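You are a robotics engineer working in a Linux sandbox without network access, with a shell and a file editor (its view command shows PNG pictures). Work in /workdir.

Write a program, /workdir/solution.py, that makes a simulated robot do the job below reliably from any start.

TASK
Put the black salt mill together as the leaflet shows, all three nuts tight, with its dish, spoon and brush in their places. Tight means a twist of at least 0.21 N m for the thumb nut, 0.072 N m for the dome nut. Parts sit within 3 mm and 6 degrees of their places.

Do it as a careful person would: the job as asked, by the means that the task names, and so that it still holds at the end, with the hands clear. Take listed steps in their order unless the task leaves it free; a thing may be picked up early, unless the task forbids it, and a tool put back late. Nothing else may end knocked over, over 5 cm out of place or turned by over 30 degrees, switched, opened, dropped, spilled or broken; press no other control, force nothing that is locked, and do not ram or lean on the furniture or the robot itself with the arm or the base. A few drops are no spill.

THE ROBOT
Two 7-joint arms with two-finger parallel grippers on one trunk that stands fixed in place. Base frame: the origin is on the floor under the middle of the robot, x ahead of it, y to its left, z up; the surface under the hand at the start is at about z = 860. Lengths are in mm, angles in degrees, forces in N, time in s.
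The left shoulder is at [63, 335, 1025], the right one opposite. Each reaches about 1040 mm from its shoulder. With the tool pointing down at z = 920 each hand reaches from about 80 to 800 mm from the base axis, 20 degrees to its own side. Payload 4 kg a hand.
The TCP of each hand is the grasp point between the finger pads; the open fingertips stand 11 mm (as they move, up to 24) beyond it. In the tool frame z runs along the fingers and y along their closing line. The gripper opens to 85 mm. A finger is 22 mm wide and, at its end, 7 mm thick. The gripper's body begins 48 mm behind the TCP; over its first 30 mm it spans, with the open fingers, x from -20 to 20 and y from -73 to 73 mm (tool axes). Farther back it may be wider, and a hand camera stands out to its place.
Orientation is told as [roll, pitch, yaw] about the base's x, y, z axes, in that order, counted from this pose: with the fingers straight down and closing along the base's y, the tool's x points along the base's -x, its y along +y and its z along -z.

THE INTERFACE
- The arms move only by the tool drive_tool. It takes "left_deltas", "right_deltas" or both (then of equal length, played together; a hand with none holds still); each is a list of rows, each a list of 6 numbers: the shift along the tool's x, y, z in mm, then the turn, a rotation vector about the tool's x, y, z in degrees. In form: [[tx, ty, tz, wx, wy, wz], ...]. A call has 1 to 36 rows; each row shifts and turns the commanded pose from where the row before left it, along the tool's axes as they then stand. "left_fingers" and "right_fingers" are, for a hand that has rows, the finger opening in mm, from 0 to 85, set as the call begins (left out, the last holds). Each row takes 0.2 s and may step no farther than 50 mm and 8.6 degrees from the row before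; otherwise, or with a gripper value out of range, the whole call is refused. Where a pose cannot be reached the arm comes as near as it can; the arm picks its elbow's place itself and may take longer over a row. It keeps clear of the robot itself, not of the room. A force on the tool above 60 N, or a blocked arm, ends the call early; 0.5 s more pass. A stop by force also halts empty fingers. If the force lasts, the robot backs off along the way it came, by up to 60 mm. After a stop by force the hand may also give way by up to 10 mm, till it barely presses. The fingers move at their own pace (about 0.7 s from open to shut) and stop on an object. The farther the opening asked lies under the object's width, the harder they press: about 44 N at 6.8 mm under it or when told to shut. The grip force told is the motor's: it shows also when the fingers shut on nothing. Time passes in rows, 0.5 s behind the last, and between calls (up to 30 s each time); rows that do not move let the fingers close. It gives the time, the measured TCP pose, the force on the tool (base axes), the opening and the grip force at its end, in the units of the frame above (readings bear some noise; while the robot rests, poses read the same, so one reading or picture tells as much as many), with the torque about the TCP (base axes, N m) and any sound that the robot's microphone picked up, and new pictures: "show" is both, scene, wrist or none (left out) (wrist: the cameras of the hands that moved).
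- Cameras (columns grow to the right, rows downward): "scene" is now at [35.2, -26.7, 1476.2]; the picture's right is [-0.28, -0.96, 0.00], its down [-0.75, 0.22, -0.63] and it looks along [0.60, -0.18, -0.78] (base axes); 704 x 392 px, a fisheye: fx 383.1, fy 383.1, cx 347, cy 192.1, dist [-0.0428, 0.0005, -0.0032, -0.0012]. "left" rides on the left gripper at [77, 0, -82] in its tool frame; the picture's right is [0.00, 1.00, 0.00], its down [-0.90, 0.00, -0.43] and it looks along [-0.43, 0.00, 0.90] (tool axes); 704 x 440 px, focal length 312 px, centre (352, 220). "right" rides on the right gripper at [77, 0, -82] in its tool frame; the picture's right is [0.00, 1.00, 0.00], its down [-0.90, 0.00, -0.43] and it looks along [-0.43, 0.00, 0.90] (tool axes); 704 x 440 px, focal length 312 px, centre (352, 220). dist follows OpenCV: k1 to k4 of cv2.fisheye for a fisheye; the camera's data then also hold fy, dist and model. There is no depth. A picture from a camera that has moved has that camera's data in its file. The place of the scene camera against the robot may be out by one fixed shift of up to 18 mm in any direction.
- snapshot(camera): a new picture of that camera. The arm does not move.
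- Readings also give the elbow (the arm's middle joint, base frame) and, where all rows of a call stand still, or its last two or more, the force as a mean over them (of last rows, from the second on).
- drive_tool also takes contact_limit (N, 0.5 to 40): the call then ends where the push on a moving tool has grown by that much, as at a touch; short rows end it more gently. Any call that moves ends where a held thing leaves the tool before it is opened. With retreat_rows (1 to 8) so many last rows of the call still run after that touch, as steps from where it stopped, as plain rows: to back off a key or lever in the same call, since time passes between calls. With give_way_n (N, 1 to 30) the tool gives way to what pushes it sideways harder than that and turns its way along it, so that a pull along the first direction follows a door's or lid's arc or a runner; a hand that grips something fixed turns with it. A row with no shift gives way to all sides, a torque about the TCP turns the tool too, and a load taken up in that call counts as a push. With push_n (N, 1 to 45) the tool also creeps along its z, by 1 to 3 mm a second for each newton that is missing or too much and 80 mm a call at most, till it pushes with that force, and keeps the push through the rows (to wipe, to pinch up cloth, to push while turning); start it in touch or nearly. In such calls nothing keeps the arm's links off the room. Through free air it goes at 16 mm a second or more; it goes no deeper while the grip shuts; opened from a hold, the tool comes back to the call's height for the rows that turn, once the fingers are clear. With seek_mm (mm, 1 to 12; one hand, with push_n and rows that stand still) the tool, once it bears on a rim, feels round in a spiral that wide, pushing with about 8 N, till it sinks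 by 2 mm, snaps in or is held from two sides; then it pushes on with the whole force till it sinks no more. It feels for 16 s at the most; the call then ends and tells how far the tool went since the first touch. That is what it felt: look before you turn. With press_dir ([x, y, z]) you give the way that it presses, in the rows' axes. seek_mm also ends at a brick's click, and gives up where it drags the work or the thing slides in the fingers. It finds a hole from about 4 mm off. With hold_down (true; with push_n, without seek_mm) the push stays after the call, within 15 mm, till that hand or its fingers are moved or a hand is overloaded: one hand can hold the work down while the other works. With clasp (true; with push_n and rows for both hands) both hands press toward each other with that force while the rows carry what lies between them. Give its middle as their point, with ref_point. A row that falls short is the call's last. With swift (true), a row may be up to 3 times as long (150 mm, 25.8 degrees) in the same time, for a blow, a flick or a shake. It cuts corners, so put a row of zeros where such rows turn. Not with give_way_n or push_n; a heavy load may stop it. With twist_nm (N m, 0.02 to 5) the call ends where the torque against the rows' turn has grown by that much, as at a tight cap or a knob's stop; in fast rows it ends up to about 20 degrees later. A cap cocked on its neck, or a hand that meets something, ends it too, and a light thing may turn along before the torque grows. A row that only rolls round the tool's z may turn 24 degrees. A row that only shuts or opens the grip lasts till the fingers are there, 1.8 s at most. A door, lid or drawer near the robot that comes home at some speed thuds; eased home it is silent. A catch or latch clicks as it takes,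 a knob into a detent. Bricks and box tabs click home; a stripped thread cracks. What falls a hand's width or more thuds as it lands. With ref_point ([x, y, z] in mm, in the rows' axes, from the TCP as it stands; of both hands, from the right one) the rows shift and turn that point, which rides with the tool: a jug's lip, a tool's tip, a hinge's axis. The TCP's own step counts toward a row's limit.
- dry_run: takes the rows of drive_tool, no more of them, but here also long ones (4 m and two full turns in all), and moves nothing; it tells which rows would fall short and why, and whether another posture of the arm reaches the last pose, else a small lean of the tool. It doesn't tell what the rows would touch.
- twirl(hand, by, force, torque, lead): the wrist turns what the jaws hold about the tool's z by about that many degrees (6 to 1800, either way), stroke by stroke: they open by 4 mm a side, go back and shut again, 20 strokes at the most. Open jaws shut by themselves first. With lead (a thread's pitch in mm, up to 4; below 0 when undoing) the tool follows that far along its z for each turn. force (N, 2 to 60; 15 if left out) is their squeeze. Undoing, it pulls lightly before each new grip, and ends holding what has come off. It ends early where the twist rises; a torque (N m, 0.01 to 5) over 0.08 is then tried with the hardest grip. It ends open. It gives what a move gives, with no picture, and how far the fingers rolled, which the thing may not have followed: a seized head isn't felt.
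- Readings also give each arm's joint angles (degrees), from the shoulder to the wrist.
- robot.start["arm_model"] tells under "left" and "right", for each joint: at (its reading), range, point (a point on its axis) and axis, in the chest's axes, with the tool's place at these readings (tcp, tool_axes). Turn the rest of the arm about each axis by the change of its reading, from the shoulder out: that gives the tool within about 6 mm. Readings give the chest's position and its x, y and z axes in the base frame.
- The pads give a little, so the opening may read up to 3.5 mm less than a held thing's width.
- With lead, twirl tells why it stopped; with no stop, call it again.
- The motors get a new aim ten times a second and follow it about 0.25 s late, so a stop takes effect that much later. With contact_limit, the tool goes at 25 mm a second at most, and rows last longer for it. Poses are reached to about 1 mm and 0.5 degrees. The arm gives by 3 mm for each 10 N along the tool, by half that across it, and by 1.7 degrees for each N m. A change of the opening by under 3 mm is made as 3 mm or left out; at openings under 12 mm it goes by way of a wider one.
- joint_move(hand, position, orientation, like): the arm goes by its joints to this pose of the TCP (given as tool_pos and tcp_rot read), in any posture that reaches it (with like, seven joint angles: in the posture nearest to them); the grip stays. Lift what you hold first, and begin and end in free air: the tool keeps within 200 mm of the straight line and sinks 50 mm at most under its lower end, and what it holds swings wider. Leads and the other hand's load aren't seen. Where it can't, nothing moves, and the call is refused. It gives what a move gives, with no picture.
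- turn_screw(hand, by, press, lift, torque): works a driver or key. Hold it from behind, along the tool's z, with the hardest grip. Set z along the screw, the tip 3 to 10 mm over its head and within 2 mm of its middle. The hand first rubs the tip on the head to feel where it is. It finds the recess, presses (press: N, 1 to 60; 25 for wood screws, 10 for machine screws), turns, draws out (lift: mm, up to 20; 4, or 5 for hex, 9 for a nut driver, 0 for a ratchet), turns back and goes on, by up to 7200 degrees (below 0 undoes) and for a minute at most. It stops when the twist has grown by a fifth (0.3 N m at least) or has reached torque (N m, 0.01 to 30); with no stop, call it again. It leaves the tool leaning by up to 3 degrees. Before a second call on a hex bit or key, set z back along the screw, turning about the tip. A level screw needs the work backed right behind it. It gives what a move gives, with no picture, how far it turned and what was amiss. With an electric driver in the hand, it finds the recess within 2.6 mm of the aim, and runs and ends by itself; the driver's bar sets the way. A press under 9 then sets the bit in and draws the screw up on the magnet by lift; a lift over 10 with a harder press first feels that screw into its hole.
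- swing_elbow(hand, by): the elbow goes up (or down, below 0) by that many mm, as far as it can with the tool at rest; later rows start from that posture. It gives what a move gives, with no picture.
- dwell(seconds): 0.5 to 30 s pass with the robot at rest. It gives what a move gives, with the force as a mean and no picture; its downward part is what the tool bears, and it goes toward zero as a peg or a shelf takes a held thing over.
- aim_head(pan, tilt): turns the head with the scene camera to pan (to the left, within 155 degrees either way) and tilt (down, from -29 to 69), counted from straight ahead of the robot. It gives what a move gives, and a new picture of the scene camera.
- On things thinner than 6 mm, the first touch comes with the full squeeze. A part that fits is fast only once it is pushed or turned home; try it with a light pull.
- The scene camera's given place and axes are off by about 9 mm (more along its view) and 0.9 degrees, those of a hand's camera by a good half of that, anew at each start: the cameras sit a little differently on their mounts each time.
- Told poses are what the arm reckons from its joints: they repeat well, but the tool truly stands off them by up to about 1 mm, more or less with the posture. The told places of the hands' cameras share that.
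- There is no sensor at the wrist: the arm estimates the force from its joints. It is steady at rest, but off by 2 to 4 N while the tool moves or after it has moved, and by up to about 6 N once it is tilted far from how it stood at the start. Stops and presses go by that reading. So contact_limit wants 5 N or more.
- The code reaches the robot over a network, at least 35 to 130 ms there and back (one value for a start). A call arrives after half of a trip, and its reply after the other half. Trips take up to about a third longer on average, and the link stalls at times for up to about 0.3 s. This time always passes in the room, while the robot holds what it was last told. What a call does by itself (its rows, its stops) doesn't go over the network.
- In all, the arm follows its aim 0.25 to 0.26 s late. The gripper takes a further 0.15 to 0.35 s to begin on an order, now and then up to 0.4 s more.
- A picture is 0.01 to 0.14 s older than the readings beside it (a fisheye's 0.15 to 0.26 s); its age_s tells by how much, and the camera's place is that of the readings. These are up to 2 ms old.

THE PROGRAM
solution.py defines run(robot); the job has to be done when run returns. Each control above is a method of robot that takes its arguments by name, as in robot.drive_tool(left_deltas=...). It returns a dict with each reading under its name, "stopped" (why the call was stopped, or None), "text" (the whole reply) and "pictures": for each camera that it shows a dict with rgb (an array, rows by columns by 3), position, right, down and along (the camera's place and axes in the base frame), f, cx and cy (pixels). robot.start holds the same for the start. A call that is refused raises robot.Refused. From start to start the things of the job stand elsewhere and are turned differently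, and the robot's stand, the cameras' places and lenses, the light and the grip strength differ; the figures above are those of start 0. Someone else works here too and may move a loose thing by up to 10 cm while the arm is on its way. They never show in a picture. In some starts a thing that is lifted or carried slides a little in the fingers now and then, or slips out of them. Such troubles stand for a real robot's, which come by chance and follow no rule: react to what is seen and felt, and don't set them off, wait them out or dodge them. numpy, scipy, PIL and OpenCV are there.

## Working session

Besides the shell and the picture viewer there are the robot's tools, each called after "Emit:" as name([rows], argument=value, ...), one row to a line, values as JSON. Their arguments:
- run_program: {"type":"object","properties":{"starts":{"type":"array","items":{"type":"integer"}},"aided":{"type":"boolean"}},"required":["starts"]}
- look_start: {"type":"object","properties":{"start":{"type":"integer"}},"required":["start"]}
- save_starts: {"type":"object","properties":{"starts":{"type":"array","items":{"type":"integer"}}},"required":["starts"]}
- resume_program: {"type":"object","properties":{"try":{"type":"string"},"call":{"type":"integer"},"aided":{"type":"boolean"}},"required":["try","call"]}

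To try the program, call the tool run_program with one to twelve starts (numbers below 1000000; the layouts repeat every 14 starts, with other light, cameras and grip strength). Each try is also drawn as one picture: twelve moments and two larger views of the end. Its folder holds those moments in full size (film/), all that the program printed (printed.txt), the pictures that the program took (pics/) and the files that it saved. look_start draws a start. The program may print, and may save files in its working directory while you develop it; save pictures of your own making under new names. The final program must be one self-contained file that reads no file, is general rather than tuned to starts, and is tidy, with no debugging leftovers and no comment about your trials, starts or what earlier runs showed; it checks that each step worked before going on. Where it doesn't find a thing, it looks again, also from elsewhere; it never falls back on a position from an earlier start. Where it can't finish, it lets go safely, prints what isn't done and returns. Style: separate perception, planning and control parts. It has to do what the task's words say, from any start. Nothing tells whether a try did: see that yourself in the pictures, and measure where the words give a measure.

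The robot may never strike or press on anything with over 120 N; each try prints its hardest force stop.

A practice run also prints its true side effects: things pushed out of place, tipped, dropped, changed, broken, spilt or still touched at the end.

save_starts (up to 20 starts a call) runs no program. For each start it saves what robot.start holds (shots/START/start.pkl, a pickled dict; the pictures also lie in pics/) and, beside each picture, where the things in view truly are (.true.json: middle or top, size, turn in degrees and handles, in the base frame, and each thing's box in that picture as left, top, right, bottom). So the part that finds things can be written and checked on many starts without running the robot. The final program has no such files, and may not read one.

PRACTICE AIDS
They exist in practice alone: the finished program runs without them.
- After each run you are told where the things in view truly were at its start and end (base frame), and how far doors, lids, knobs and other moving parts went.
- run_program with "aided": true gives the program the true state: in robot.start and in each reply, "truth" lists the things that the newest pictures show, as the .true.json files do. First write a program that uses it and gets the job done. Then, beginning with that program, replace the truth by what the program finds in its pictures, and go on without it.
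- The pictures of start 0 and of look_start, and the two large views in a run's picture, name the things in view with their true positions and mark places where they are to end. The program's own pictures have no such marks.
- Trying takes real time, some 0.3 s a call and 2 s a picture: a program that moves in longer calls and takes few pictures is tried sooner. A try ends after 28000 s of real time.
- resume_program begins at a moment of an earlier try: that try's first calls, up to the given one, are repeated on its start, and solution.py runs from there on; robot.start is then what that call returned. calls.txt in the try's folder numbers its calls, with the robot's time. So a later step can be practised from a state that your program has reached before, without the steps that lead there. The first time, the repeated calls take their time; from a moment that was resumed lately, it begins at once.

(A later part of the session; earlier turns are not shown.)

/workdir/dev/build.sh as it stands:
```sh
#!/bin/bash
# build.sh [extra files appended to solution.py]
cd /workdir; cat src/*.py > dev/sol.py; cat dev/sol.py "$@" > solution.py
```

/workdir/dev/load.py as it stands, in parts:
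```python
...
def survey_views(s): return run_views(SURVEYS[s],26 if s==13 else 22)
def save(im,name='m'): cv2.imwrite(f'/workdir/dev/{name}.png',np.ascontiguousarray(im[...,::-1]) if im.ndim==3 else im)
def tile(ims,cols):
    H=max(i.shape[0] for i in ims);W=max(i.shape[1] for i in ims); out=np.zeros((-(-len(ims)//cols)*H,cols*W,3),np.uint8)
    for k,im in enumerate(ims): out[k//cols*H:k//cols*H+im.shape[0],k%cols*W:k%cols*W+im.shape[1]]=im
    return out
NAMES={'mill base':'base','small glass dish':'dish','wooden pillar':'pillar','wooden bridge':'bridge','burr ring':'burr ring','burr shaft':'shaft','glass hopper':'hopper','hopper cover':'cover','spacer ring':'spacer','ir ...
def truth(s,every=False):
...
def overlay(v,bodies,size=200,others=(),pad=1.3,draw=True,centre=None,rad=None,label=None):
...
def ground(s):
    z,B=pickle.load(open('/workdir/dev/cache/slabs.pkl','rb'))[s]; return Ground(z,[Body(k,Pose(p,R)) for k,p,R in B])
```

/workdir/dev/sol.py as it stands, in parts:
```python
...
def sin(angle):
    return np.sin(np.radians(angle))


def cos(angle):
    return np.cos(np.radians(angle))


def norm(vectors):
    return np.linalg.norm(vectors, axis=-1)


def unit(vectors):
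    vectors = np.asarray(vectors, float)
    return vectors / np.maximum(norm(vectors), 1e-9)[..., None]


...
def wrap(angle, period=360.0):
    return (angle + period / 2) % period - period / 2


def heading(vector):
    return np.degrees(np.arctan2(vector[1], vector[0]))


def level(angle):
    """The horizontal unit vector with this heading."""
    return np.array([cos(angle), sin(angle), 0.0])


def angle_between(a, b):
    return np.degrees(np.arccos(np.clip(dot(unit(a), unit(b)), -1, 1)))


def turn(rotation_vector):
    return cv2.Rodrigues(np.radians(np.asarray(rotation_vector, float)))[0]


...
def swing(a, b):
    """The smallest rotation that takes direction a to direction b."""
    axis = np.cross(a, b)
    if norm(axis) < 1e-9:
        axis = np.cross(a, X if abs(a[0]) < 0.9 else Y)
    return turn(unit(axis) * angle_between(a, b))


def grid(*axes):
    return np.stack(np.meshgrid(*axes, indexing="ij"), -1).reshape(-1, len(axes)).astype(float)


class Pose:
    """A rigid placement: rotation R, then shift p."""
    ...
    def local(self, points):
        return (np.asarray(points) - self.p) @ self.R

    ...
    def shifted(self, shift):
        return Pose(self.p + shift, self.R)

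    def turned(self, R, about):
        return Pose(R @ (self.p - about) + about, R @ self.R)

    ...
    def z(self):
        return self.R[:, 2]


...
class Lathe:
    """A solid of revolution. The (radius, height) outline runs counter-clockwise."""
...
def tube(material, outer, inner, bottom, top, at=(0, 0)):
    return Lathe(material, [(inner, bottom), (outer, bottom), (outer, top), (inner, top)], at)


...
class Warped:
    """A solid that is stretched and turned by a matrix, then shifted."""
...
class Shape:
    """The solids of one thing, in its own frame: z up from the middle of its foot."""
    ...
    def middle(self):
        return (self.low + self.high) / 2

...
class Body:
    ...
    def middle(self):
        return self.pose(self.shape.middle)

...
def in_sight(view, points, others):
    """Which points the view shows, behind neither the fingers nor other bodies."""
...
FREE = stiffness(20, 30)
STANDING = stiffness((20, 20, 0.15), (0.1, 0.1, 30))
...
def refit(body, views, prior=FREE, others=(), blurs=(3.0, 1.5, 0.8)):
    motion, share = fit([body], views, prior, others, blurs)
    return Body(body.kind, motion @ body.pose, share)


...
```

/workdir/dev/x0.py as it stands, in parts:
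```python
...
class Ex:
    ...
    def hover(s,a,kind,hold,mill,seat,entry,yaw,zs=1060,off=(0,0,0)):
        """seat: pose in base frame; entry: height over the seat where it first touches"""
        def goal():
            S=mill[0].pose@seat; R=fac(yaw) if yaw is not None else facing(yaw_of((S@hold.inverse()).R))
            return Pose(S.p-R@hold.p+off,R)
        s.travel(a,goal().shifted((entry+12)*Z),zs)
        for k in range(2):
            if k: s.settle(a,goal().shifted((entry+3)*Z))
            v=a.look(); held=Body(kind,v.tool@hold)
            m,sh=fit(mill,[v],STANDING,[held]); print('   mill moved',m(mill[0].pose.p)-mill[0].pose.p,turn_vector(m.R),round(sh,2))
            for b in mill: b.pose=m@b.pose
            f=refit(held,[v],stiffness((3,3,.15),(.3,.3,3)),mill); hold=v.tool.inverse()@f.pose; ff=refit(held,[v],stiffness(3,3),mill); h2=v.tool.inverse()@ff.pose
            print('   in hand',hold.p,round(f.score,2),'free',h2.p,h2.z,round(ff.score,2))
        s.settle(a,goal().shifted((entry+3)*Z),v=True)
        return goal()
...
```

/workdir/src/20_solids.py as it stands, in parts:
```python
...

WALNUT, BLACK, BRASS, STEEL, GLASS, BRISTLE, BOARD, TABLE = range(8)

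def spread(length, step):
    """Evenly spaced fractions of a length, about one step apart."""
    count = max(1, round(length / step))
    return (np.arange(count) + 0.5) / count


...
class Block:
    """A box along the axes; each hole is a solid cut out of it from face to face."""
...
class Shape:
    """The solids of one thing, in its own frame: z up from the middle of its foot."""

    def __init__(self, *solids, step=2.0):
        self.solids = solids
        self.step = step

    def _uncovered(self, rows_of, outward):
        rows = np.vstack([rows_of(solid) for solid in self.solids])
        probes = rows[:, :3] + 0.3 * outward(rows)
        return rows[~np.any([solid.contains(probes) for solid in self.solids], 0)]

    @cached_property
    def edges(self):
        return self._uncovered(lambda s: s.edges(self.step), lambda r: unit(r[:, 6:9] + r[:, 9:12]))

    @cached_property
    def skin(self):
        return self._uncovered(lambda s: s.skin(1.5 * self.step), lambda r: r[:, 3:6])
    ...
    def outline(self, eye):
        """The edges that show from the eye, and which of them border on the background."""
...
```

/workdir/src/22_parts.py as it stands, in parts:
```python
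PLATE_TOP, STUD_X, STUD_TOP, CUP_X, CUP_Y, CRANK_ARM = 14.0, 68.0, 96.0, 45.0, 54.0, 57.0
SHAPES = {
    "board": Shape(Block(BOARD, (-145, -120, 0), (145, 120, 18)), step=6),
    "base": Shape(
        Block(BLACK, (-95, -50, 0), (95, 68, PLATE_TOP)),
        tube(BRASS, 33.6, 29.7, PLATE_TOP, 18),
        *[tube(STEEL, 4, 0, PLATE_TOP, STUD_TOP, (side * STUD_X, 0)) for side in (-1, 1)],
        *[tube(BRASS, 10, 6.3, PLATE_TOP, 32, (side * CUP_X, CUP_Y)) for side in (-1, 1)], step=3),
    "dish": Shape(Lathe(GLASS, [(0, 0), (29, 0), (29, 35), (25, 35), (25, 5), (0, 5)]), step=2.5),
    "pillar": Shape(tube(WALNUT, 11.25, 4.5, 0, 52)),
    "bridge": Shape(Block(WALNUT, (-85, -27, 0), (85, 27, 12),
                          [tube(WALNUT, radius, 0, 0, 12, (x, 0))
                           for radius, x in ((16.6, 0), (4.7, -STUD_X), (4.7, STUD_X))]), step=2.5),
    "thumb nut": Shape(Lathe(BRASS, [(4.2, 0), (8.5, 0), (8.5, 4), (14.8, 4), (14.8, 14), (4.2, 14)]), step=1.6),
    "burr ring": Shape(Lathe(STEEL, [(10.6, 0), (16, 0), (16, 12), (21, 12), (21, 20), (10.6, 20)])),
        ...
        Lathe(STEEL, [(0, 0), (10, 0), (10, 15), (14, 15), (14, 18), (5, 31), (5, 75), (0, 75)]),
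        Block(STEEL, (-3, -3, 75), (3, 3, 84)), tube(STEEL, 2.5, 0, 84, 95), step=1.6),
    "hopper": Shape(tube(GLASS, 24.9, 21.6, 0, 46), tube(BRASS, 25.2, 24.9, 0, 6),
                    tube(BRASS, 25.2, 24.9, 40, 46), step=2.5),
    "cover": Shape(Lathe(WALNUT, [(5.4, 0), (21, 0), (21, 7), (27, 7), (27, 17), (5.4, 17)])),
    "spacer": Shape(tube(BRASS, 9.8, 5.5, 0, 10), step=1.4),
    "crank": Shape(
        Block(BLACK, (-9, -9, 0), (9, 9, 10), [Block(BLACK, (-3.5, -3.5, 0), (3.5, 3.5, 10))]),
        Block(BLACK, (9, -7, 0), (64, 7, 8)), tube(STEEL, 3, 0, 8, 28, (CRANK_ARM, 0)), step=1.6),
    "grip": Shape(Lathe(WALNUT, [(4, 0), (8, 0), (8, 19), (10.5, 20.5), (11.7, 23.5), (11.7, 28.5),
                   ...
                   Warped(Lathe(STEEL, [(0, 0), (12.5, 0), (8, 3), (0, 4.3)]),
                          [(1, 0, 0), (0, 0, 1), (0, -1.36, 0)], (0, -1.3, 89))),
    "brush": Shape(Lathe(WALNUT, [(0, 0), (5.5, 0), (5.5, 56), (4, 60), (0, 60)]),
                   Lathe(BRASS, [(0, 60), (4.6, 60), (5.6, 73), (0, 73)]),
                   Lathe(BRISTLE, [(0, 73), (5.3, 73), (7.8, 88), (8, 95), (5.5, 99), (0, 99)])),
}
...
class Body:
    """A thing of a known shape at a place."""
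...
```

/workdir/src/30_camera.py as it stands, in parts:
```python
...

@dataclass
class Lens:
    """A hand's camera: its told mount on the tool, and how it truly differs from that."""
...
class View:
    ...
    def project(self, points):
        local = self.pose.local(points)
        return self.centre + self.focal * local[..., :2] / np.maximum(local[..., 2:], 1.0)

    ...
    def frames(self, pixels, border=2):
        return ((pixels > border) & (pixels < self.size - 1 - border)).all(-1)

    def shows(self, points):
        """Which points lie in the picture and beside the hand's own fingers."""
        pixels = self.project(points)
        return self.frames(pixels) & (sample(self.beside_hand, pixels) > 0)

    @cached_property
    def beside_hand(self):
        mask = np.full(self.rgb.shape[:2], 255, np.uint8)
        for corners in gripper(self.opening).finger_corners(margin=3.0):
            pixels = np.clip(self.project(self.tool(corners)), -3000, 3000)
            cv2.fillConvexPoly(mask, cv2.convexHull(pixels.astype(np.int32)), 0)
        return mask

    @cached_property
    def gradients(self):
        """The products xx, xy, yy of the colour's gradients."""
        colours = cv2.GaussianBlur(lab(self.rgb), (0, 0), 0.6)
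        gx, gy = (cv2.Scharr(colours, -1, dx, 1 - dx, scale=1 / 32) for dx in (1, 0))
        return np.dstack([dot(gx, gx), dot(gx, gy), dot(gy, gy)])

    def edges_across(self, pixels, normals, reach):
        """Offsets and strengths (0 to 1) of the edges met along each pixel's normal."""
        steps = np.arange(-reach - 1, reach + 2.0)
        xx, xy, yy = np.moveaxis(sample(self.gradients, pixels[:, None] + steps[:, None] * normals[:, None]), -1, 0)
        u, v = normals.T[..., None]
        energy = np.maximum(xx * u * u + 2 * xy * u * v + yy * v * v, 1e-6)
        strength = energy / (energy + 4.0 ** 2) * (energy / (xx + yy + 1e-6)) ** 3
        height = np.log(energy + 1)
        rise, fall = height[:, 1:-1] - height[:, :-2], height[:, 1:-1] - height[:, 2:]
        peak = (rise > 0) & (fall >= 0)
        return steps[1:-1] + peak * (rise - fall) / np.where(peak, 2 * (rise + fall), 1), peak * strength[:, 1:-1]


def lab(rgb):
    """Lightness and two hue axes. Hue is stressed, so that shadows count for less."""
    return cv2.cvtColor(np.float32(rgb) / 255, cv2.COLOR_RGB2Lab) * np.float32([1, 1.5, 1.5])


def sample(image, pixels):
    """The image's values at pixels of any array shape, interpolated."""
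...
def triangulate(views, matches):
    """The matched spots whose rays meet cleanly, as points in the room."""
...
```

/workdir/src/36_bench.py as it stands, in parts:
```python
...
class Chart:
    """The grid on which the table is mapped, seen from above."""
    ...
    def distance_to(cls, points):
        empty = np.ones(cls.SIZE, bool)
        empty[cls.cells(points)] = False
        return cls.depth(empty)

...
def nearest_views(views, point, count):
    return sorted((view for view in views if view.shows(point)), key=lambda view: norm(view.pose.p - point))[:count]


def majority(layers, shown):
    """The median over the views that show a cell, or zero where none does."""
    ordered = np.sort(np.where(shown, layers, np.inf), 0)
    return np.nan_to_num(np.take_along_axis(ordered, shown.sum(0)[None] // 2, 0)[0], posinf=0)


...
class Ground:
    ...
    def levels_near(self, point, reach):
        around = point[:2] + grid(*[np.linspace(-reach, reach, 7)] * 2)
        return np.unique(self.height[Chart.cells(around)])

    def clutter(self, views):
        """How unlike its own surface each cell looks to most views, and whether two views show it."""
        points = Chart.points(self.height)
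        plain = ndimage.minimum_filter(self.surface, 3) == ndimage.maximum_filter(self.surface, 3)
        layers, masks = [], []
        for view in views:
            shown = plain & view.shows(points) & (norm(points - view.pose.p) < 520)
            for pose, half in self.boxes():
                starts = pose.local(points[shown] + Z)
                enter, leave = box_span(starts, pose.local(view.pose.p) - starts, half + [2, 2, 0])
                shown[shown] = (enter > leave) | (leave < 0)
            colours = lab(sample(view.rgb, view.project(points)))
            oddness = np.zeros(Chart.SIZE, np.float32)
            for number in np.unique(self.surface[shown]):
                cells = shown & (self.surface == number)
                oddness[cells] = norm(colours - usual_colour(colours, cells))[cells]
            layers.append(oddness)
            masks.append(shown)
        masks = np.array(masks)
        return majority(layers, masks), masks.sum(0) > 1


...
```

View /workdir/dev/m.png

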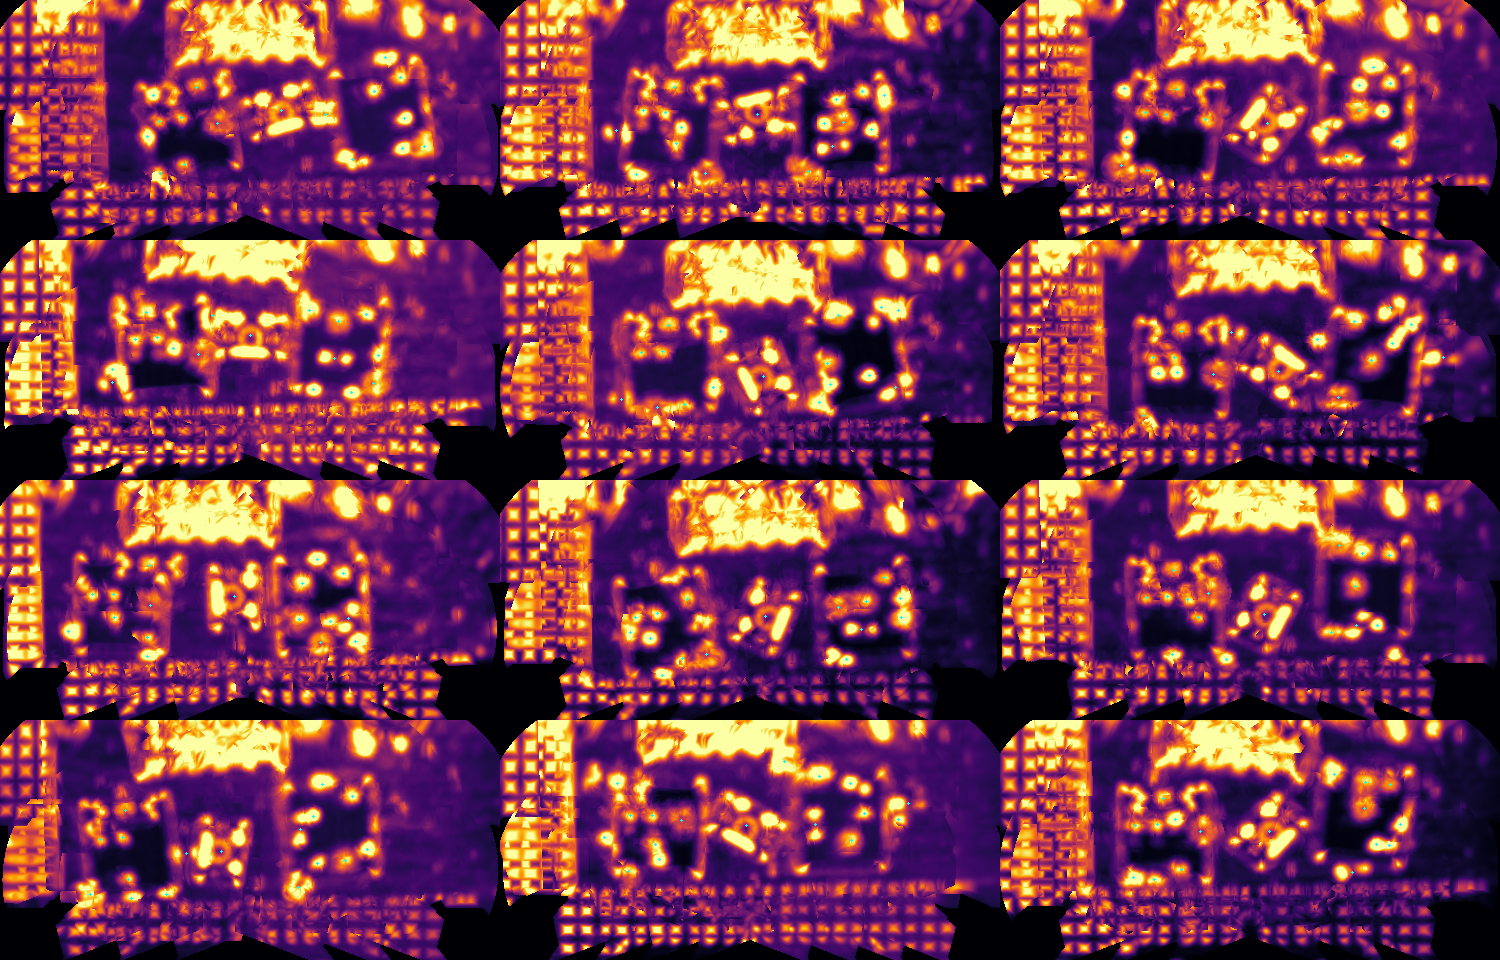

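```bash
cd /workdir && python - <<'E'
s=open('src/36_bench.py').read()
s=s[:s.index("    def clutter(self, views):")].rstrip()+"\n\n\n"
open('src/36_bench.py','w').write(s)

s=open('src/20_solids.py').read()
s=s.replace('''    """The solids of one thing, in its own frame: z up from the middle of its foot."""

    def __init__(self, *solids, step=2.0):
        self.solids = solids
        self.step = step
''','''    """The solids of one thing, in its own frame: z up from the middle of its foot.

    It looks the same after a turn by its period about z (0 if it is round), and upside
    down if it is reversible. Its own hole in a board takes it in by the depth sunk.
    """

    def __init__(self, *solids, step=2.0, period=0, reversible=False, sunk=0):
        self.solids, self.material = solids, solids[0].material
        self.step, self.period, self.reversible, self.sunk = step, period, reversible, sunk
''')
s=s.replace("WALNUT, BLACK, BRASS, STEEL, GLASS, BRISTLE, BOARD, TABLE = range(8)","WALNUT, BLACK, BRASS, STEEL, GLASS, PALE, TABLE = range(7)")
open('src/20_solids.py','w').write(s)
s=open('src/22_parts.py').read()
s=s.replace("BRISTLE","PALE").replace("Block(BOARD","Block(PALE")
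s=s.replace("for side in (-1, 1)], step=3)","for side in (-1, 1)], step=3, period=360)")
s=s.replace("11.25, 4.5, 0, 52))","11.25, 4.5, 0, 52), reversible=True)")
s=s.replace("(4.7, STUD_X))]), step=2.5)","(4.7, STUD_X))]),\n                    step=2.5, period=180, reversible=True)")
s=s.replace("84, 95), step=1.6)","84, 95), step=1.6, period=90, sunk=12)")
s=s.replace("40, 46), step=2.5)","40, 46), step=2.5, reversible=True)")
s=s.replace("5.5, 0, 10), step=1.4)","5.5, 0, 10), step=1.4, reversible=True)")
s=s.replace("(CRANK_ARM, 0)), step=1.6)","(CRANK_ARM, 0)), step=1.6, period=360)")
s=s.replace("(0, -1.3, 89))),","(0, -1.3, 89)), period=360, sunk=14),")
s=s.replace("(5.5, 99), (0, 99)])),","(5.5, 99), (0, 99)]), sunk=14),")
open('src/22_parts.py','w').write(s)

s=open('src/30_camera.py').read()
s=s.replace('''    def edges_across(self''','''    @cached_property
    def _even_gradients(self):
        """The gradients, with all clear edges equally strong and faint ones left out."""
        even = self.gradients / (self.gradients[..., ::2].sum(-1, keepdims=True) + 4.0 ** 2)
        return even * even[..., ::2].sum(-1, keepdims=True) * (self.beside_hand[..., None] > 0)

    @cached_property
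    def busy(self):
        """How much each neighbourhood holds edges of several directions (0 to 255)."""
        xx, xy, yy = cv2.split(cv2.GaussianBlur(self._even_gradients, (0, 0), 9))
        return np.uint8(np.clip(1500 * (xx + yy - np.hypot(xx - yy, 2 * xy)), 0, 255))

    @cached_property
    def cues(self):
        """Layers in percent: how likely each material is, then how much an edge of each direction stands out."""
        likely = material_table()[tuple(cv2.split(cv2.GaussianBlur(self.rgb, (0, 0), 1) >> 2))]
        xx, xy, yy = cv2.split(self._even_gradients)
        edges = np.array([cv2.dilate(np.maximum(2.5 * ((xx - yy) * cos(a) + 2 * xy * sin(a)) - 1.5 * (xx + yy), 0),
                                     np.ones((5, 5))) for a in np.arange(0, 360, 360 / DIRECTIONS)])
        layers = [*cv2.split(likely), *(edges - edges.mean(0))]
        return np.int8([100 * cv2.GaussianBlur(layer, (0, 0), 1) * (self.beside_hand > 0) for layer in layers])

    def edges_across(self''')
s=s.replace('''@dataclass
class Lens:''','''DIRECTIONS = 8

# Each material's colours, from shade to glare, as lab() gives them.
PALETTE = {
    WALNUT: [(14, 16, 19), (30, 23, 32), (52, 28, 43), (62, 17, 22)],
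    BLACK: [(10, 1, 4), (35, 3, 7), (52, 3, 0)],
    BRASS: [(14, 9, 27), (30, 17, 54), (55, 18, 83), (78, 6, 95), (94, -9, 60)],
    STEEL: [(30, 5, 18), (55, 8, 30), (78, 3, 12), (99, 0, 0)],
    GLASS: [(48, -13, 24), (70, -15, 28), (86, -15, 18)],
    PALE: [(72, 10, 40), (85, 5, 33), (99, -3, 14)],
    TABLE: [(58, 22, 70), (75, 15, 80), (90, -2, 72), (93, 0, 48)],
}


@lru_cache(maxsize=None)
def material_table():
    """For each colour, in steps of 4, how likely each material is."""
    weights = [0.7, 1.5, 0.8]
    colours = lab(grid(*[np.arange(2, 256, 4)] * 3)[None])[0] * weights
    likely = []
    for stops in PALETTE.values():
        shades = np.vstack([np.linspace(a, b, 8) for a, b in itertools.pairwise(stops)])
        likely.append((1 + (cKDTree(shades * weights).query(colours)[0] / 18) ** 2) ** -4)
    return np.float32(likely / (np.sum(likely, 0) + 0.002)).T.reshape(64, 64, 64, -1)


@dataclass
class Lens:''')
open('src/30_camera.py','w').write(s)
E
cat > src/38_detect.py <<'E'
# =============================================================================
# Perception: finding the parts, however they lie
# =============================================================================

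class Stencil:
    """Probe points of a shape as an eye sees it: on its edges, on its face and just around it."""

    COUNTS = (40, 16, 16)

    def __init__(self, shape, eye):
        edges, rim = shape.outline(eye)
        sight = unit(eye - shape.middle)
        edges = choose(edges, norm(np.cross(edges[:, 3:6], sight)) * np.where(rim, 1, 0.5), self.COUNTS[0])
        face = shape.face(eye)
        face = choose(face, face[:, 3:6] @ sight, self.COUNTS[1])
        self.points = np.vstack([edges[:, :3], face[:, :3], self._halo(shape, eye)])
        self.tangents, self.materials = edges[:, 3:6], face[:, 6].astype(int)

    def _halo(self, shape, eye):
        camera = Pose(eye, swing(Z, shape.middle - eye))
        seen, distance = camera.local(shape.cloud), norm(shape.middle - eye)
        hull = cv2.convexHull(np.float32(distance * seen[:, :2] / seen[:, 2:]))[:, 0]
        sides = np.roll(hull, -1, 0) - hull
        ring = np.vstack([corner + spread(norm(side), 1)[:, None] * side + 5 * unit(side[::-1] * [1, -1])
                          for corner, side in zip(hull, sides)])
        return camera(choose(np.c_[ring, np.full(len(ring), distance)], np.ones(len(ring)), self.COUNTS[2]))


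def choose(rows, weights, count):
    """A fixed number of the rows, spread evenly by their weights."""
    return rows[np.searchsorted(np.cumsum(weights) / weights.sum(), spread(count, 1))]


@lru_cache(maxsize=None)
def stencil(kind, polar, azimuth):
    shape = SHAPES[kind]
    return Stencil(shape, shape.middle + 280 * (sin(polar) * level(azimuth) + cos(polar) * Z))


def stencils(kind, eyes):
    """The probe points, edge tangents and materials for each eye (all in the shape's frame)."""
    shape = SHAPES[kind]
    sights = eyes - shape.middle
    polars, azimuths = 10 * np.rint(angle_between(sights, Z) / 10), heading(sights.T)
    if shape.period > 90:
        azimuths, spins = 30 * np.rint(azimuths / 30), np.eye(3)
    else:
        azimuths, spins = 0 * azimuths, Rotation.from_rotvec(-azimuths[:, None] * Z, degrees=True).as_matrix()
    chosen = [stencil(kind, *key) for key in zip(polars.tolist(), azimuths.tolist())]
    return (np.array([s.points for s in chosen]) @ spins, np.array([s.tangents for s in chosen]) @ spins,
            np.array([s.materials for s in chosen]))


@lru_cache(maxsize=None)
def postures(kind):
    """Rotations in which a part may stand, lie or lean, and how high its middle is then."""
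    shape = SHAPES[kind]
    if kind == "bridge":
        angles = grid(np.arange(0, 180, 4), (-12, -6, 0, 6, 12), (-20, 0, 20))
    elif kind == "crank":
        angles = grid(np.arange(0, 360, 9), (-16, 0, 16), (-90, -60, -22, 0, 22, 60, 90, 180))
    else:
        step = min(22.5, 400 / shape.radius)
        tilts = np.linspace(0, 180, 2 * round(90 / step) + 1)
        tilts = tilts[(tilts <= 90) | (not shape.reversible)]
        tilts = tilts[(tilts == 0) | (np.abs(tilts - 90) < 30) | (not shape.sunk)]
        angles = [(360 * k, tilt, 0) for tilt in tilts for k in spread(360 * sin(tilt), step)]
    rotations = Rotation.from_euler("ZYX", angles, degrees=True).as_matrix()
    if kind == "spoon":
        rotations = np.vstack([rotations[:None if spin % 180 == 90 else 1] @ turn(spin * Z)
                               for spin in range(0, 360, 30)])
    heights = -(rotations[:, 2] @ (shape.cloud - shape.middle).T).min(1)
    in_hole = (rotations[:, 2, 2] > 0.999) & (shape.sunk > 0)
    return np.vstack([rotations, rotations[in_hole]]), np.r_[heights, heights[in_hole] - shape.sunk]


def match(kind, rotations, middles, shifts, view):
    """How well a view agrees with each placing of a part after each shift."""
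    shape, (on_edge, on_face, around) = SHAPES[kind], Stencil.COUNTS
    points, tangents, materials = stencils(kind, shape.middle + ((view.pose.p - middles)[:, None] @ rotations)[:, 0])
    points = middles[:, None] + (points - shape.middle) @ rotations.transpose(0, 2, 1)
    pixels = view.project(points)
    along = view.project(points[:, :on_edge] + tangents @ rotations.transpose(0, 2, 1)) - pixels[:, :on_edge]
    directions = np.rint((heading(along.T).T + 90) * DIRECTIONS / 180).astype(int) % DIRECTIONS
    layers = np.c_[len(PALETTE) + directions, materials, np.full((len(points), around), shape.material)]
    weights = np.repeat([1 / on_edge, 0.5 / on_face, -0.4 / around], Stencil.COUNTS) * view.frames(pixels)
    moves = view.project(middles[0] + shifts) - view.project(middles[0])
    strides = [1, view.size[0]]
    cells = np.int32(layers * view.size.prod() + np.rint(pixels) @ strides)[..., None] + np.int32(np.rint(moves) @ strides)
    return (np.float32(weights / 100)[:, None] @ np.float32(view.cues.take(cells, mode="clip")))[:, 0]


def guesses_at(kind, seed, views, ground, count):
    """The best few distinct placings of a part near a seed, by their rough agreement with the views."""
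    shape, (rotations, heights) = SHAPES[kind], postures(kind)
    levels = ground.levels_near(seed, shape.radius + 6)
    rotations = np.tile(rotations, (len(levels), 1, 1))
    middles = grid(seed[:1], seed[1:2], (levels[:, None] + heights).ravel())
    shifts = grid(*[np.arange(-15, 16, 3)] * 2, [0])
    scores, kept = 0, np.arange(len(middles))
    for number, view in enumerate(views):
        scores = scores + match(kind, rotations[kept], middles[kept], shifts, view) / len(views)
        if number:
            best = np.argsort(-scores.max(1))[:max(60, len(kept) // 3)]
            scores, kept = scores[best], kept[best]
    found = []
    for row, k in zip(scores, kept):
        pose = Pose(middles[k] + shifts[row.argmax()], rotations[k]) @ Pose(-shape.middle)
        if not any(norm(pose.p - other.pose.p) < 7 and turn_between(kind, pose, other.pose) < 35 for other in found):
            found.append(Body(kind, pose, row.max()))
        if len(found) == count:
            break
    return found


def turn_between(kind, pose, other):
    """By how much two poses of a part differ in turn, as far as it shows."""
    shape = SHAPES[kind]
    tilt = abs(wrap(angle_between(pose.z, other.z), 180 if shape.reversible else 360))
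    return max(tilt, abs(wrap(angle_between(pose.x, other.x), shape.period)) if shape.period else 0)


def likeness(body, views, others):
    """How much the body's face has its materials' colours, and its surroundings have not."""
    inside, outside, (on_edge, on_face, _) = [0], [0], Stencil.COUNTS
    for view in views:
        points, _, materials = stencils(body.kind, body.pose.local(view.pose.p)[None])
        points = body.pose(points[0, on_edge:])
        seen = in_sight(view, points, others) & view.shows(points)
        layers = np.r_[materials[0], np.full(len(points) - on_face, body.shape.material)]
        columns, rows = np.rint(view.project(points[seen])).astype(int).T
        values = list(view.cues[layers[seen], rows, columns] / 100)
        inside += values[:seen[:on_face].sum()]
        outside += values[seen[:on_face].sum():]
    return np.mean(inside) - np.mean(outside)


def stood_up(body, ground):
    """The body set level on the surface under it, or None if it is not nearly so."""
    shape, pose = body.shape, body.pose
    if shape.reversible and body.tilt > 90:
        pose = pose.turned(turn(180 * pose.x), body.middle)
    pose = pose.turned(swing(pose.z, Z * np.sign(pose.z[2])), body.middle)
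    levels = ground.levels_near(body.middle, shape.radius)
    drops = np.r_[levels, levels[levels > ground.table] - shape.sunk] - pose(shape.cloud)[:, 2].min()
    stood = Body(body.kind, pose.shifted(min(drops, key=abs) * Z))
    return stood if norm(stood.cloud - body.cloud).max() < 4.5 else None


def settle(guess, views, ground, others):
    """A guess fitted to the views, and scored by its edges and colours."""
    body = refit(guess, views, FREE, others)
    stood = stood_up(body, ground)
    if stood:
        stood = refit(stood, views, STANDING, others, blurs=(1.5, 0.8))
        body = stood if stood.score > 0.8 * body.score else body
    body.score += 0.3 * likeness(body, views, others)
    return body


class Scan:
    """A set of views, and what they show of each cell of the table."""

    def __init__(self, views, ground):
        self.views, self.ground, self._cues = views, ground, {}

    def chart(self, layer_of, lift):
        points = Chart.points(ndimage.uniform_filter(self.ground.height, 5) + lift)
        shown = np.array([view.shows(points) & (norm(points - view.pose.p) < 500) for view in self.views])
        return majority([sample(np.float32(layer_of(view)), view.project(points)) for view in self.views], shown)

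    def cue(self, material):
        """Where there seems to be a thing of this material."""
        def layer_of(view):
            return view.cues[material] * (view.busy / 255 if material in (BRASS, STEEL, BLACK) else 1) / 100

        if material not in self._cues:
            self._cues[material] = cv2.GaussianBlur(self.chart(layer_of, 9), (0, 0), 1.3)
        return self._cues[material]

    def seeds(self, kind, region, count):
        cue, points = self.cue(SHAPES[kind].material) * region, Chart.points(self.ground.height + 10)
        for _ in range(count):
            if cue.max() < 0.1:
                return
            seed = points[np.unravel_index(cue.argmax(), cue.shape)]
            cue[norm(points[..., :2] - seed[:2]) < 22] = 0
            yield seed

    def candidates(self, kind, seeds, known, tries):
        """Fitted placings of a part near the seeds."""
        guesses = []
        for seed in seeds:
            views = nearest_views(self.views, seed, 6)
            if len(views) > 1:
                guesses += guesses_at(kind, seed, views, self.ground, 3)
        guesses = [guess for guess in sorted(guesses, key=by_score)[::-1] if not overlaps(guess, known)]
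        return [settle(guess, nearest_views(self.views, guess.middle, 7), self.ground, [*self.ground.slabs, *known])
                for guess in guesses[:tries] if guess.score > 0.5 * guesses[0].score]


def overlaps(body, others):
    """Whether the body takes up room that one of the others does."""
    def within(a, b):
        gaps = np.abs(b.pose.local(a.cloud) - b.shape.middle) / (b.shape.high - b.shape.middle)
        return np.mean((gaps.max(1) < 1) & ((norm(gaps[:, :2]) < 1) | (b.shape.period > 90))) > 0.2

    return any(within(body, other) or within(other, body) for other in others
               if norm(body.middle - other.middle) < body.shape.radius + other.shape.radius)


E
dev/build.sh; cd dev; cat > t9.py <<'E'
from load import *
KINDS=[k for k in SHAPES if k not in('board','base')]
R={}
for s in map(int,sys.argv[1:]):
    V,m,l,e=survey_views(s); P=triangulate(V,m); V=V[:22]; G=ground(s); t0=time.time()
    sc=Scan(V,G); T=truth(s)
    top=sc.chart(lambda v:v.cues[TABLE]+v.cues[PALE]+v.cues[BRASS],0)>50
    lab_,n=ndimage.label(ndimage.binary_opening(top,iterations=2)); big=lab_==np.bincount(lab_[lab_>0]).argmax()
    hull=cv2.fillConvexPoly(np.zeros(Chart.SIZE,np.uint8),cv2.convexHull(cv2.findNonZero(np.uint8(big))),1)>0
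    hi=P[P[:,2]>G.table+25]; near=Chart.distance_to(hi)<12; lb,n=ndimage.label(near); tall=np.isin(lb,lb[Chart.cells(hi[hi[:,2]>G.table+135])])
    region=hull&~tall&(G.surface!=3)&(Chart.points(0)[...,0]<880)
    out=[]
    for k in KINDS:
        seeds=list(sc.seeds(k,region,24)); C=sorted(sc.candidates(k,seeds,[],12),key=by_score)[::-1]
        tt=[t for t in T if NAMES[t['name']]==k]
        def ok(c,t): return norm((c.middle-t['centre'])[:2])<9 and (abs(c.tilt-t['tilt'])<12 or SHAPES[k].reversible and abs(180-c.tilt-t['tilt'])<12)
        good=[max([c.score for c in C if ok(c,t)],default=0) for t in tt]
        wrongpose=max([c.score for c in C if not any(ok(c,t) for t in tt) and any(norm(c.middle-t['centre'])<25 for t in tt)],default=0)
        other=max([c.score for c in C if not any(norm(c.middle-t['centre'])<25 for t in tt)],default=0)
        out.append(f"{k[:6]}[{len(seeds)}] {'/'.join('%d'%(100*g) for g in good)},{100*wrongpose:.0f},{100*other:.0f}"+('!!' if good and min(good)<max(other,wrongpose if len(tt)==1 else 0)+.03 else ''))
        R[k]=[(c.kind,c.pose.p,c.pose.R,c.score) for c in C]
    pickle.dump(R,open(f'cache/cand{s}.pkl','wb'))
    print(s,round(time.time()-t0),' '.join(out),flush=True)
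E
export OMP_NUM_THREADS=1 OPENBLAS_NUM_THREADS=1; (python t9.py 0 2 & python t9.py 1 3; wait)
```

```text
1 26 dish[18] 61,45,36 pillar[24] 68/92,44,33 bridge[24] 72,37,45 thumb [24] 0/68,45,30!! burr r[24] 63,37,39 shaft[24] 48,0,31 hopper[18] 56,0,35 cover[24] 79,52,38 spacer[24] 72,0,57 crank[4] 43,39,33 grip[24] 96,0,40 dome n[24] 80,56,58 spoon[24] 0,0,43!! brush[24] 0,0,41!!
0 30 dish[24] 72,62,45 pillar[24] 95/87,0,45 bridge[24] 86,0,0 thumb [24] 84/61,58,41 burr r[24] 64,51,37 shaft[24] 52,0,28 hopper[24] 56,33,0 cover[24] 76,52,32 spacer[24] 77,52,56 crank[24] 58,57,49!! grip[24] 90,0,53 dome n[24] 73,64,49 spoon[24] 0,0,33!! brush[24] 0,0,36!!
3 25 dish[24] 64,52,37 pillar[24] 88/70,0,64 bridge[24] 82,49,46 thumb [24] 49/80,56,0 burr r[24] 73,0,38 shaft[24] 53,0,42 hopper[24] 63,0,55 cover[24] 94,65,0 spacer[24] 76,0,36 crank[7] 59,36,49 grip[24] 93,0,47 dome n[24] 66,54,53 spoon[24] 0,0,37!! brush[24] 0,0,46!!
2 27 dish[15] 61,50,39 pillar[24] 104/97,0,60 bridge[24] 91,0,0 thumb [24] 61/53,60,29 burr r[24] 75,43,36 shaft[24] 49,0,32 hopper[15] 60,0,37 cover[24] 80,56,31 spacer[24] 80,50,64 crank[24] 60,59,47!! grip[24] 89,0,64 dome n[24] 80,64,70 spoon[24] 0,0,33!! brush[24] 0,0,62!!
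```

```bash
cd /workdir
cd dev; cat > t10.py <<'E'
from load import *
ims=[]
for s in (0,1,2,3):
    V,m,l,e=survey_views(s); V=V[:22]; G=ground(s)
    C=[Body(k,Pose(p,R),sc) for k,p,R,sc in pickle.load(open(f'cache/cand{s}.pkl','rb'))['crank']]
    print([(t['centre'],t['yaw'],t['tilt']) for t in truth(s) if 'crank' in t['name']],[(c.middle.round(1),round(heading(c.pose.x)),round(c.tilt),round(c.score,2)) for c in C[:4]])
    b=C[0]
    ims+=[overlay(v,[b],330,pad=1.05) for v in nearest_views(V,b.middle,4)]
save(tile(ims[:12],4))
print([t for t in truth(1) if 'thumb' in t['name']])
E
python t10.py | sed 's/array//g; s/np.float64//g'
```

```text
[([481.0, -310.0, 892.0], -103.0, 0)] [(([ 482.1, -310.3,  892.3]), -102, 0, (0.58)), (([ 482.1, -310.3,  892.3]), -102, 0, (0.58)), (([ 482.1, -310.3,  892.3]), -102, 0, (0.58)), (([ 481.1, -310. ,  874.1]), -104, 180, (0.57))]
[([520.0, -250.0, 892.0], -79.0, 0)] [(([ 519.7, -255.4,  889.2]), -80, 5, (0.44)), (([ 511.2, -256.3,  886.5]), -81, 94, (0.39)), (([ 516.9, -236.9,  891.9]), -79, 0, (0.36)), (([ 514.5, -231.7,  874.3]), -78, 176, (0.33))]
[([574.0, -231.0, 892.0], -66.0, 0)] [(([ 573.3, -231. ,  891.7]), -66, 0, (0.61)), (([ 573.3, -231. ,  891.7]), -66, 0, (0.61)), (([ 573.3, -231. ,  891.7]), -66, 0, (0.61)), (([ 573.3, -231. ,  891.7]), -66, 0, (0.61))]
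[([603.0, -256.0, 892.0], -96.0, 0)] [(([ 603.5, -256.3,  891.5]), -97, 0, (0.59)), (([ 603.5, -256.3,  891.5]), -97, 0, (0.59)), (([ 603.5, -256.3,  891.5]), -97, 0, (0.59)), (([626.6,  55. , 858.8]), 88, 67, (0.49))]
[{'name': 'thumb nut', 'centre': [436.0, 338.0, 875.0], 'size': [30.0, 30.0, 14.0], 'yaw': 81.0, 'tilt': 90, 'foot_top_z': [854.0, 896.0]}, {'name': 'thumb nut', 'centre': [575.0, 204.0, 885.0], 'size': [30.0, 30.0, 14.0], 'yaw': 82.0, 'tilt': 0, 'foot_top_z': [878.0, 892.0]}]
```

View /workdir/dev/m.png

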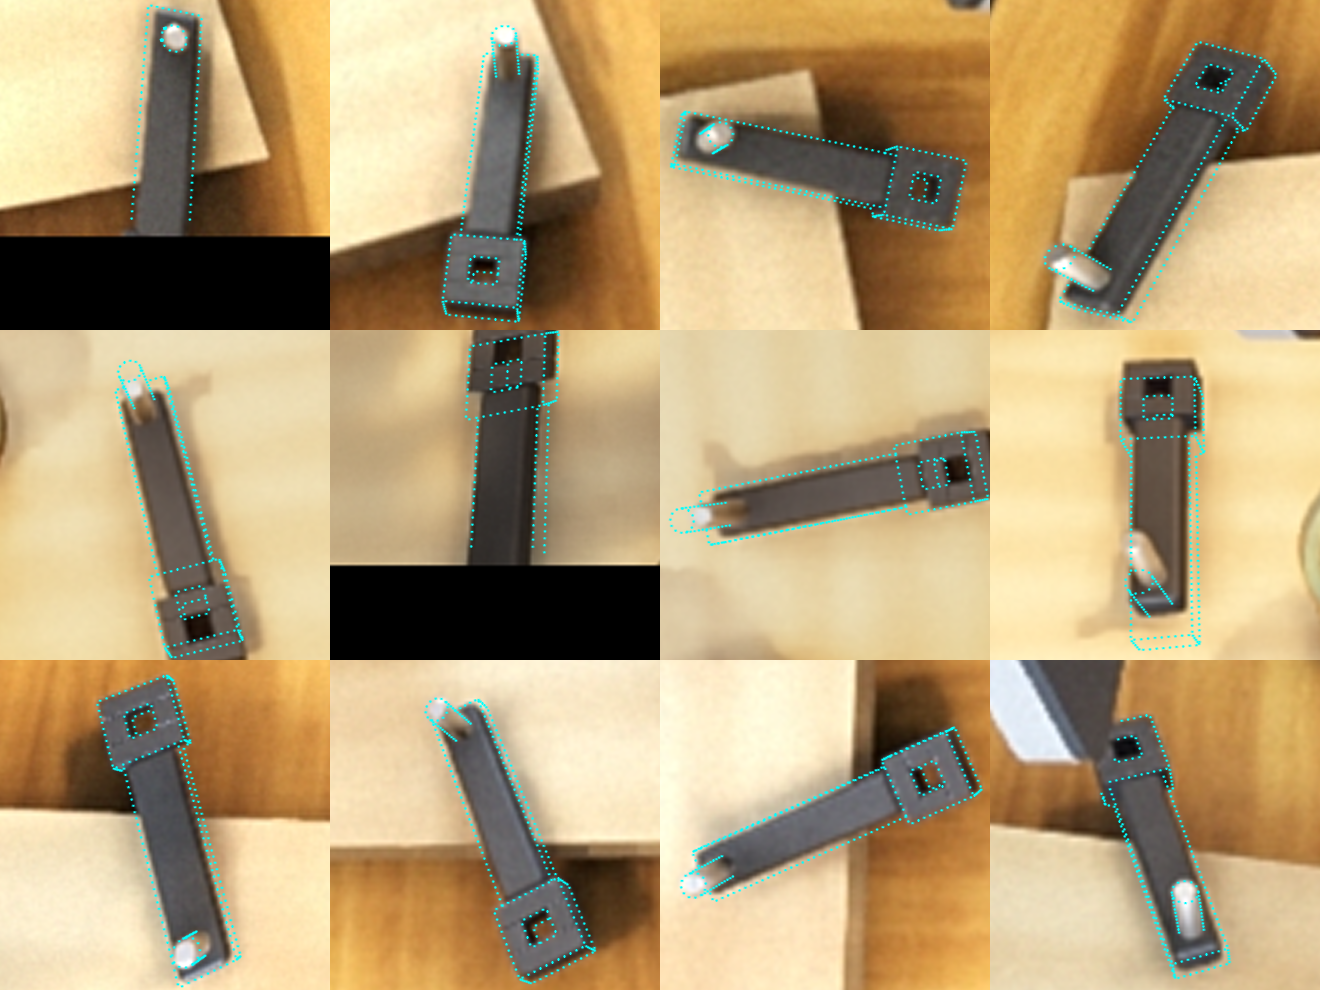

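```bash
cd /workdir/dev; export OMP_NUM_THREADS=1 OPENBLAS_NUM_THREADS=1; cat > tune.py <<'E'
"""refine shape parameters on upright survey instances"""
from load import *
import sol
U=pickle.load(open('cache/upright.pkl','rb'))
MK={
'crank':([9,10,3.5,6.6,1.4,8.6,63.6,57,3,28],lambda p:Shape(Block(BLACK,(-p[0],-p[0],0),(p[0],p[0],p[1]),[Block(BLACK,(-p[2],-p[2],0),(p[2],p[2],p[1]))]),Block(BLACK,(p[0],-p[3],p[4]),(p[6],p[3],p[5])),tube(STEEL,p[8],0,p[5],p[9],(p[7],0)),step=1.6,period=360)),
}
kind=sys.argv[1]; p,mk=MK[kind]; p=np.array(p,float)
D=[]
for s in (0,2,3,5,8,9,11,12,13):
    V=survey_views(s)[0][:22]
    for k,a,R in U[s]:
        if k==kind: b=Body(k,Pose(a,R)); D.append([b,nearest_views(V,b.middle,7)])
def ev(p,blurs=(.6,),keep=False):
    SHAPES[kind]=mk(p); t=0
    for d in D:
        f=refit(d[0],d[1],STANDING,blurs=blurs); t+=f.score
        if keep: d[0]=f
    return t/len(D)
print(ev(p,(2,1,.6),True))
for it in range(3):
    for i in range(len(p)):
        e=np.eye(len(p))[i]*.5; a,b,c=ev(p-e),ev(p),ev(p+e)
        p+=e*(np.clip((c-a)/2/(2*b-a-c),-1,1) if 2*b>a+c else np.sign(c-a))
    print(p,ev(p,keep=True),flush=True)
E
python tune.py crank
```

```text
0.4435282563777323
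[ 8.81  9.83  3.23  6.1   1.9   8.1  63.55 56.95  2.6  27.83] 0.5911000407466624
[ 8.79  9.66  3.1   5.98  1.6   8.16 63.48 56.96  2.62 27.65] 0.6017217294882943
[ 8.81  9.53  3.12  5.92  1.4   8.15 63.44 56.97  2.62 27.48] 0.6048666389504994
```

```bash
cd /workdir/dev; export OMP_NUM_THREADS=1 OPENBLAS_NUM_THREADS=1; python - <<'E'
s=open('tune.py').read()
s=s.replace("\n}\n",'''
'dish':([29,35,25,5],lambda p:Shape(Lathe(GLASS,[(0,0),(p[0],0),(p[0],p[1]),(p[2],p[1]),(p[2],p[3]),(0,p[3])]),step=2.5)),
'pillar':([11.25,4.5,52],lambda p:Shape(tube(WALNUT,p[0],p[1],0,p[2]))),
'bridge':([85,27,12,16.6,4.7],lambda p:Shape(Block(WALNUT,(-p[0],-p[1],0),(p[0],p[1],p[2]),[tube(WALNUT,r,0,0,p[2],(x,0)) for r,x in((p[3],0),(p[4],-68),(p[4],68))]),step=2.5)),
'thumb nut':([4.2,4,14.8,14],lambda p:Shape(Lathe(BRASS,[(p[0],0),(8.5,0),(8.5,p[1]),(p[2],p[1]),(p[2],p[3]),(p[0],p[3])]),step=1.6)),
'burr ring':([10.6,16,12,21,20],lambda p:Shape(Lathe(STEEL,[(p[0],0),(p[1],0),(p[1],p[2]),(p[3],p[2]),(p[3],p[4]),(p[0],p[4])]))),
'shaft':([15,14,18,5,31,75,3,84,2.5,95],lambda p:Shape(Lathe(STEEL,[(0,0),(10,0),(10,p[0]),(p[1],p[0]),(p[1],p[2]),(p[3],p[4]),(p[3],p[5]),(0,p[5])]),Block(STEEL,(-p[6],-p[6],p[5]),(p[6],p[6],p[7])),tube(STEEL,p[8],0,p[7],p[9]),step=1.6)),
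'hopper':([24.9,21.6,46,6,40],lambda p:Shape(tube(GLASS,p[0],p[1],0,p[2]),tube(BRASS,p[0]+.3,p[0],0,p[3]),tube(BRASS,p[0]+.3,p[0],p[4],p[2]),step=2.5)),
'cover':([5.4,7,27,17],lambda p:Shape(Lathe(WALNUT,[(p[0],0),(21,0),(21,p[1]),(p[2],p[1]),(p[2],p[3]),(p[0],p[3])]))),
'spacer':([9.8,5.5,10],lambda p:Shape(tube(BRASS,p[0],p[1],0,p[2]),step=1.4)),
'grip':([8,19,10.5,20.5,11.7,23.5,28.5,10.3,31.3,7,33],lambda p:Shape(Lathe(WALNUT,[(4,0),(p[0],0),(p[0],p[1]),(p[2],p[3]),(p[4],p[5]),(p[4],p[6]),(p[7],p[8]),(p[9],p[10]),(0,p[10]),(0,22),(4,22)]),step=1.6)),
'dome nut':([11,11,9.8,7.5,4,19.5],lambda p:Shape(Lathe(BRASS,[(3,0),(p[0],0),(p[0],p[1]),(p[2],14.8),(p[3],17.4),(p[4],p[5]-.5),(0,p[5]),(0,12),(3,12)]),step=1.4)),
'brush':([5.5,5.5,56,60,4.6,5.6,73,7.8,8,99],lambda p:Shape(Lathe(WALNUT,[(0,0),(p[0],0),(p[1],p[2]),(4,p[3]),(0,p[3])]),Lathe(BRASS,[(0,p[3]),(p[4],p[3]),(p[5],p[6]),(0,p[6])]),Lathe(PALE,[(0,p[6]),(5.3,p[6]),(p[7],88),(p[8],95),(5.5,p[9]),(0,p[9])]))),
'spoon':([5.5,5.6,5,60,1.8,12.5,1.36,-1.3,89],lambda p:Shape(Lathe(WALNUT,[(0,0),(p[0],0),(p[1],30),(p[2],p[3]-2),(3.5,p[3]),(0,p[3])]),tube(STEEL,p[4],0,p[3],73),Warped(Lathe(STEEL,[(0,0),(p[5],0),(8,3),(0,4.3)]),[(1,0,0),(0,0,1),(0,-p[6],0)],(0,p[7],p[8])))),
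'base':([95,50,68,14,33.6,29.7,18,4,96,10,6.3,32,54],lambda p:Shape(Block(BLACK,(-p[0],-p[1],0),(p[0],p[2],p[3])),tube(BRASS,p[4],p[5],p[3],p[6]),*[tube(STEEL,p[7],0,p[3],p[8],(q*68,0)) for q in(-1,1)],*[tube(BRASS,p[9],p[10],p[3],p[11],(q*45,p[12])) for q in(-1,1)],step=3)),
}
''').replace("nearest_views(V,b.middle,7)])","nearest_views(V,b.middle,6),ground(s).slabs[:2] if SHAPES[k].sunk else []])").replace("STANDING,blurs","STANDING,d[2],blurs").replace("print(ev(p,(2","print(kind,p,ev(p,(2").replace("range(3)","range(2)").replace("    print(p,ev(p,keep=True),flush=True)","    r=ev(p,keep=True)\nprint(kind,p,r)").replace("(0,2,3,5,8,9,11,12,13)","(0,2,3,8,9,11)")
open('tune.py','w').write(s)
E
(for k in base dish pillar bridge "thumb nut" "burr ring" cover; do python tune.py "$k"; done > /tmp/a.txt & for k in shaft hopper spacer grip "dome nut" brush spoon; do python tune.py "$k"; done > /tmp/b.txt; wait); cat /tmp/a.txt /tmp/b.txt | sed 's/\(0\.[0-9][0-9][0-9]\)[0-9]*$/\1/'
```

```text
base [95.  50.  68.  14.  33.6 29.7 18.   4.  96.  10.   6.3 32.  54. ] 0.466
base [94.09 49.19 67.05 13.   33.73 29.82 18.49  3.59 95.   10.08  6.23 32.66 54.  ] 0.637
dish [29. 35. 25.  5.] 0.456
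dish [28.57 34.51 25.22  4.09] 0.520
pillar [11.25  4.5  52.  ] 0.718
pillar [11.3   4.54 51.44] 0.727
bridge [85.  27.  12.  16.6  4.7] 0.653
bridge [84.89 26.9  11.45 16.58  4.41] 0.673
thumb nut [ 4.2  4.  14.8 14. ] 0.652
thumb nut [ 3.88  4.5  14.72 13.9 ] 0.685
burr ring [10.6 16.  12.  21.  20. ] 0.558
burr ring [10.37 15.03 11.54 20.95 19.82] 0.585
cover [ 5.4  7.  27.  17. ] 0.593
cover [ 4.9   7.44 26.78 16.87] 0.668
shaft [15.  14.  18.   5.  31.  75.   3.  84.   2.5 95. ] 0.340
shaft [16.   13.85 18.48  4.73 31.58 74.    3.04 83.    2.4  94.  ] 0.380
hopper [24.9 21.6 46.   6.  40. ] 0.452
hopper [25.02 21.44 45.3   6.81 39.  ] 0.480
spacer [ 9.8  5.5 10. ] 0.572
spacer [9.69 5.41 9.5 ] 0.591
grip [ 8.  19.  10.5 20.5 11.7 23.5 28.5 10.3 31.3  7.  33. ] 0.631
grip [ 7.62 18.79 10.78 20.26 11.68 22.64 28.83 10.38 30.87  7.   33.48] 0.672
dome nut [11.  11.   9.8  7.5  4.  19.5] 0.586
dome nut [10.64 12.    9.04  6.99  4.   19.25] 0.698
brush [ 5.5  5.5 56.  60.   4.6  5.6 73.   7.8  8.  99. ] 0.323
brush [ 6.03  5.63 55.   59.06  5.27  6.59 72.12  8.8   8.68 98.88] 0.465
spoon [ 5.5   5.6   5.   60.    1.8  12.5   1.36 -1.3  89.  ] 0.525
spoon [ 6.12  5.89  5.19 59.    2.09 12.52  1.47 -1.14 88.46] 0.599
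```

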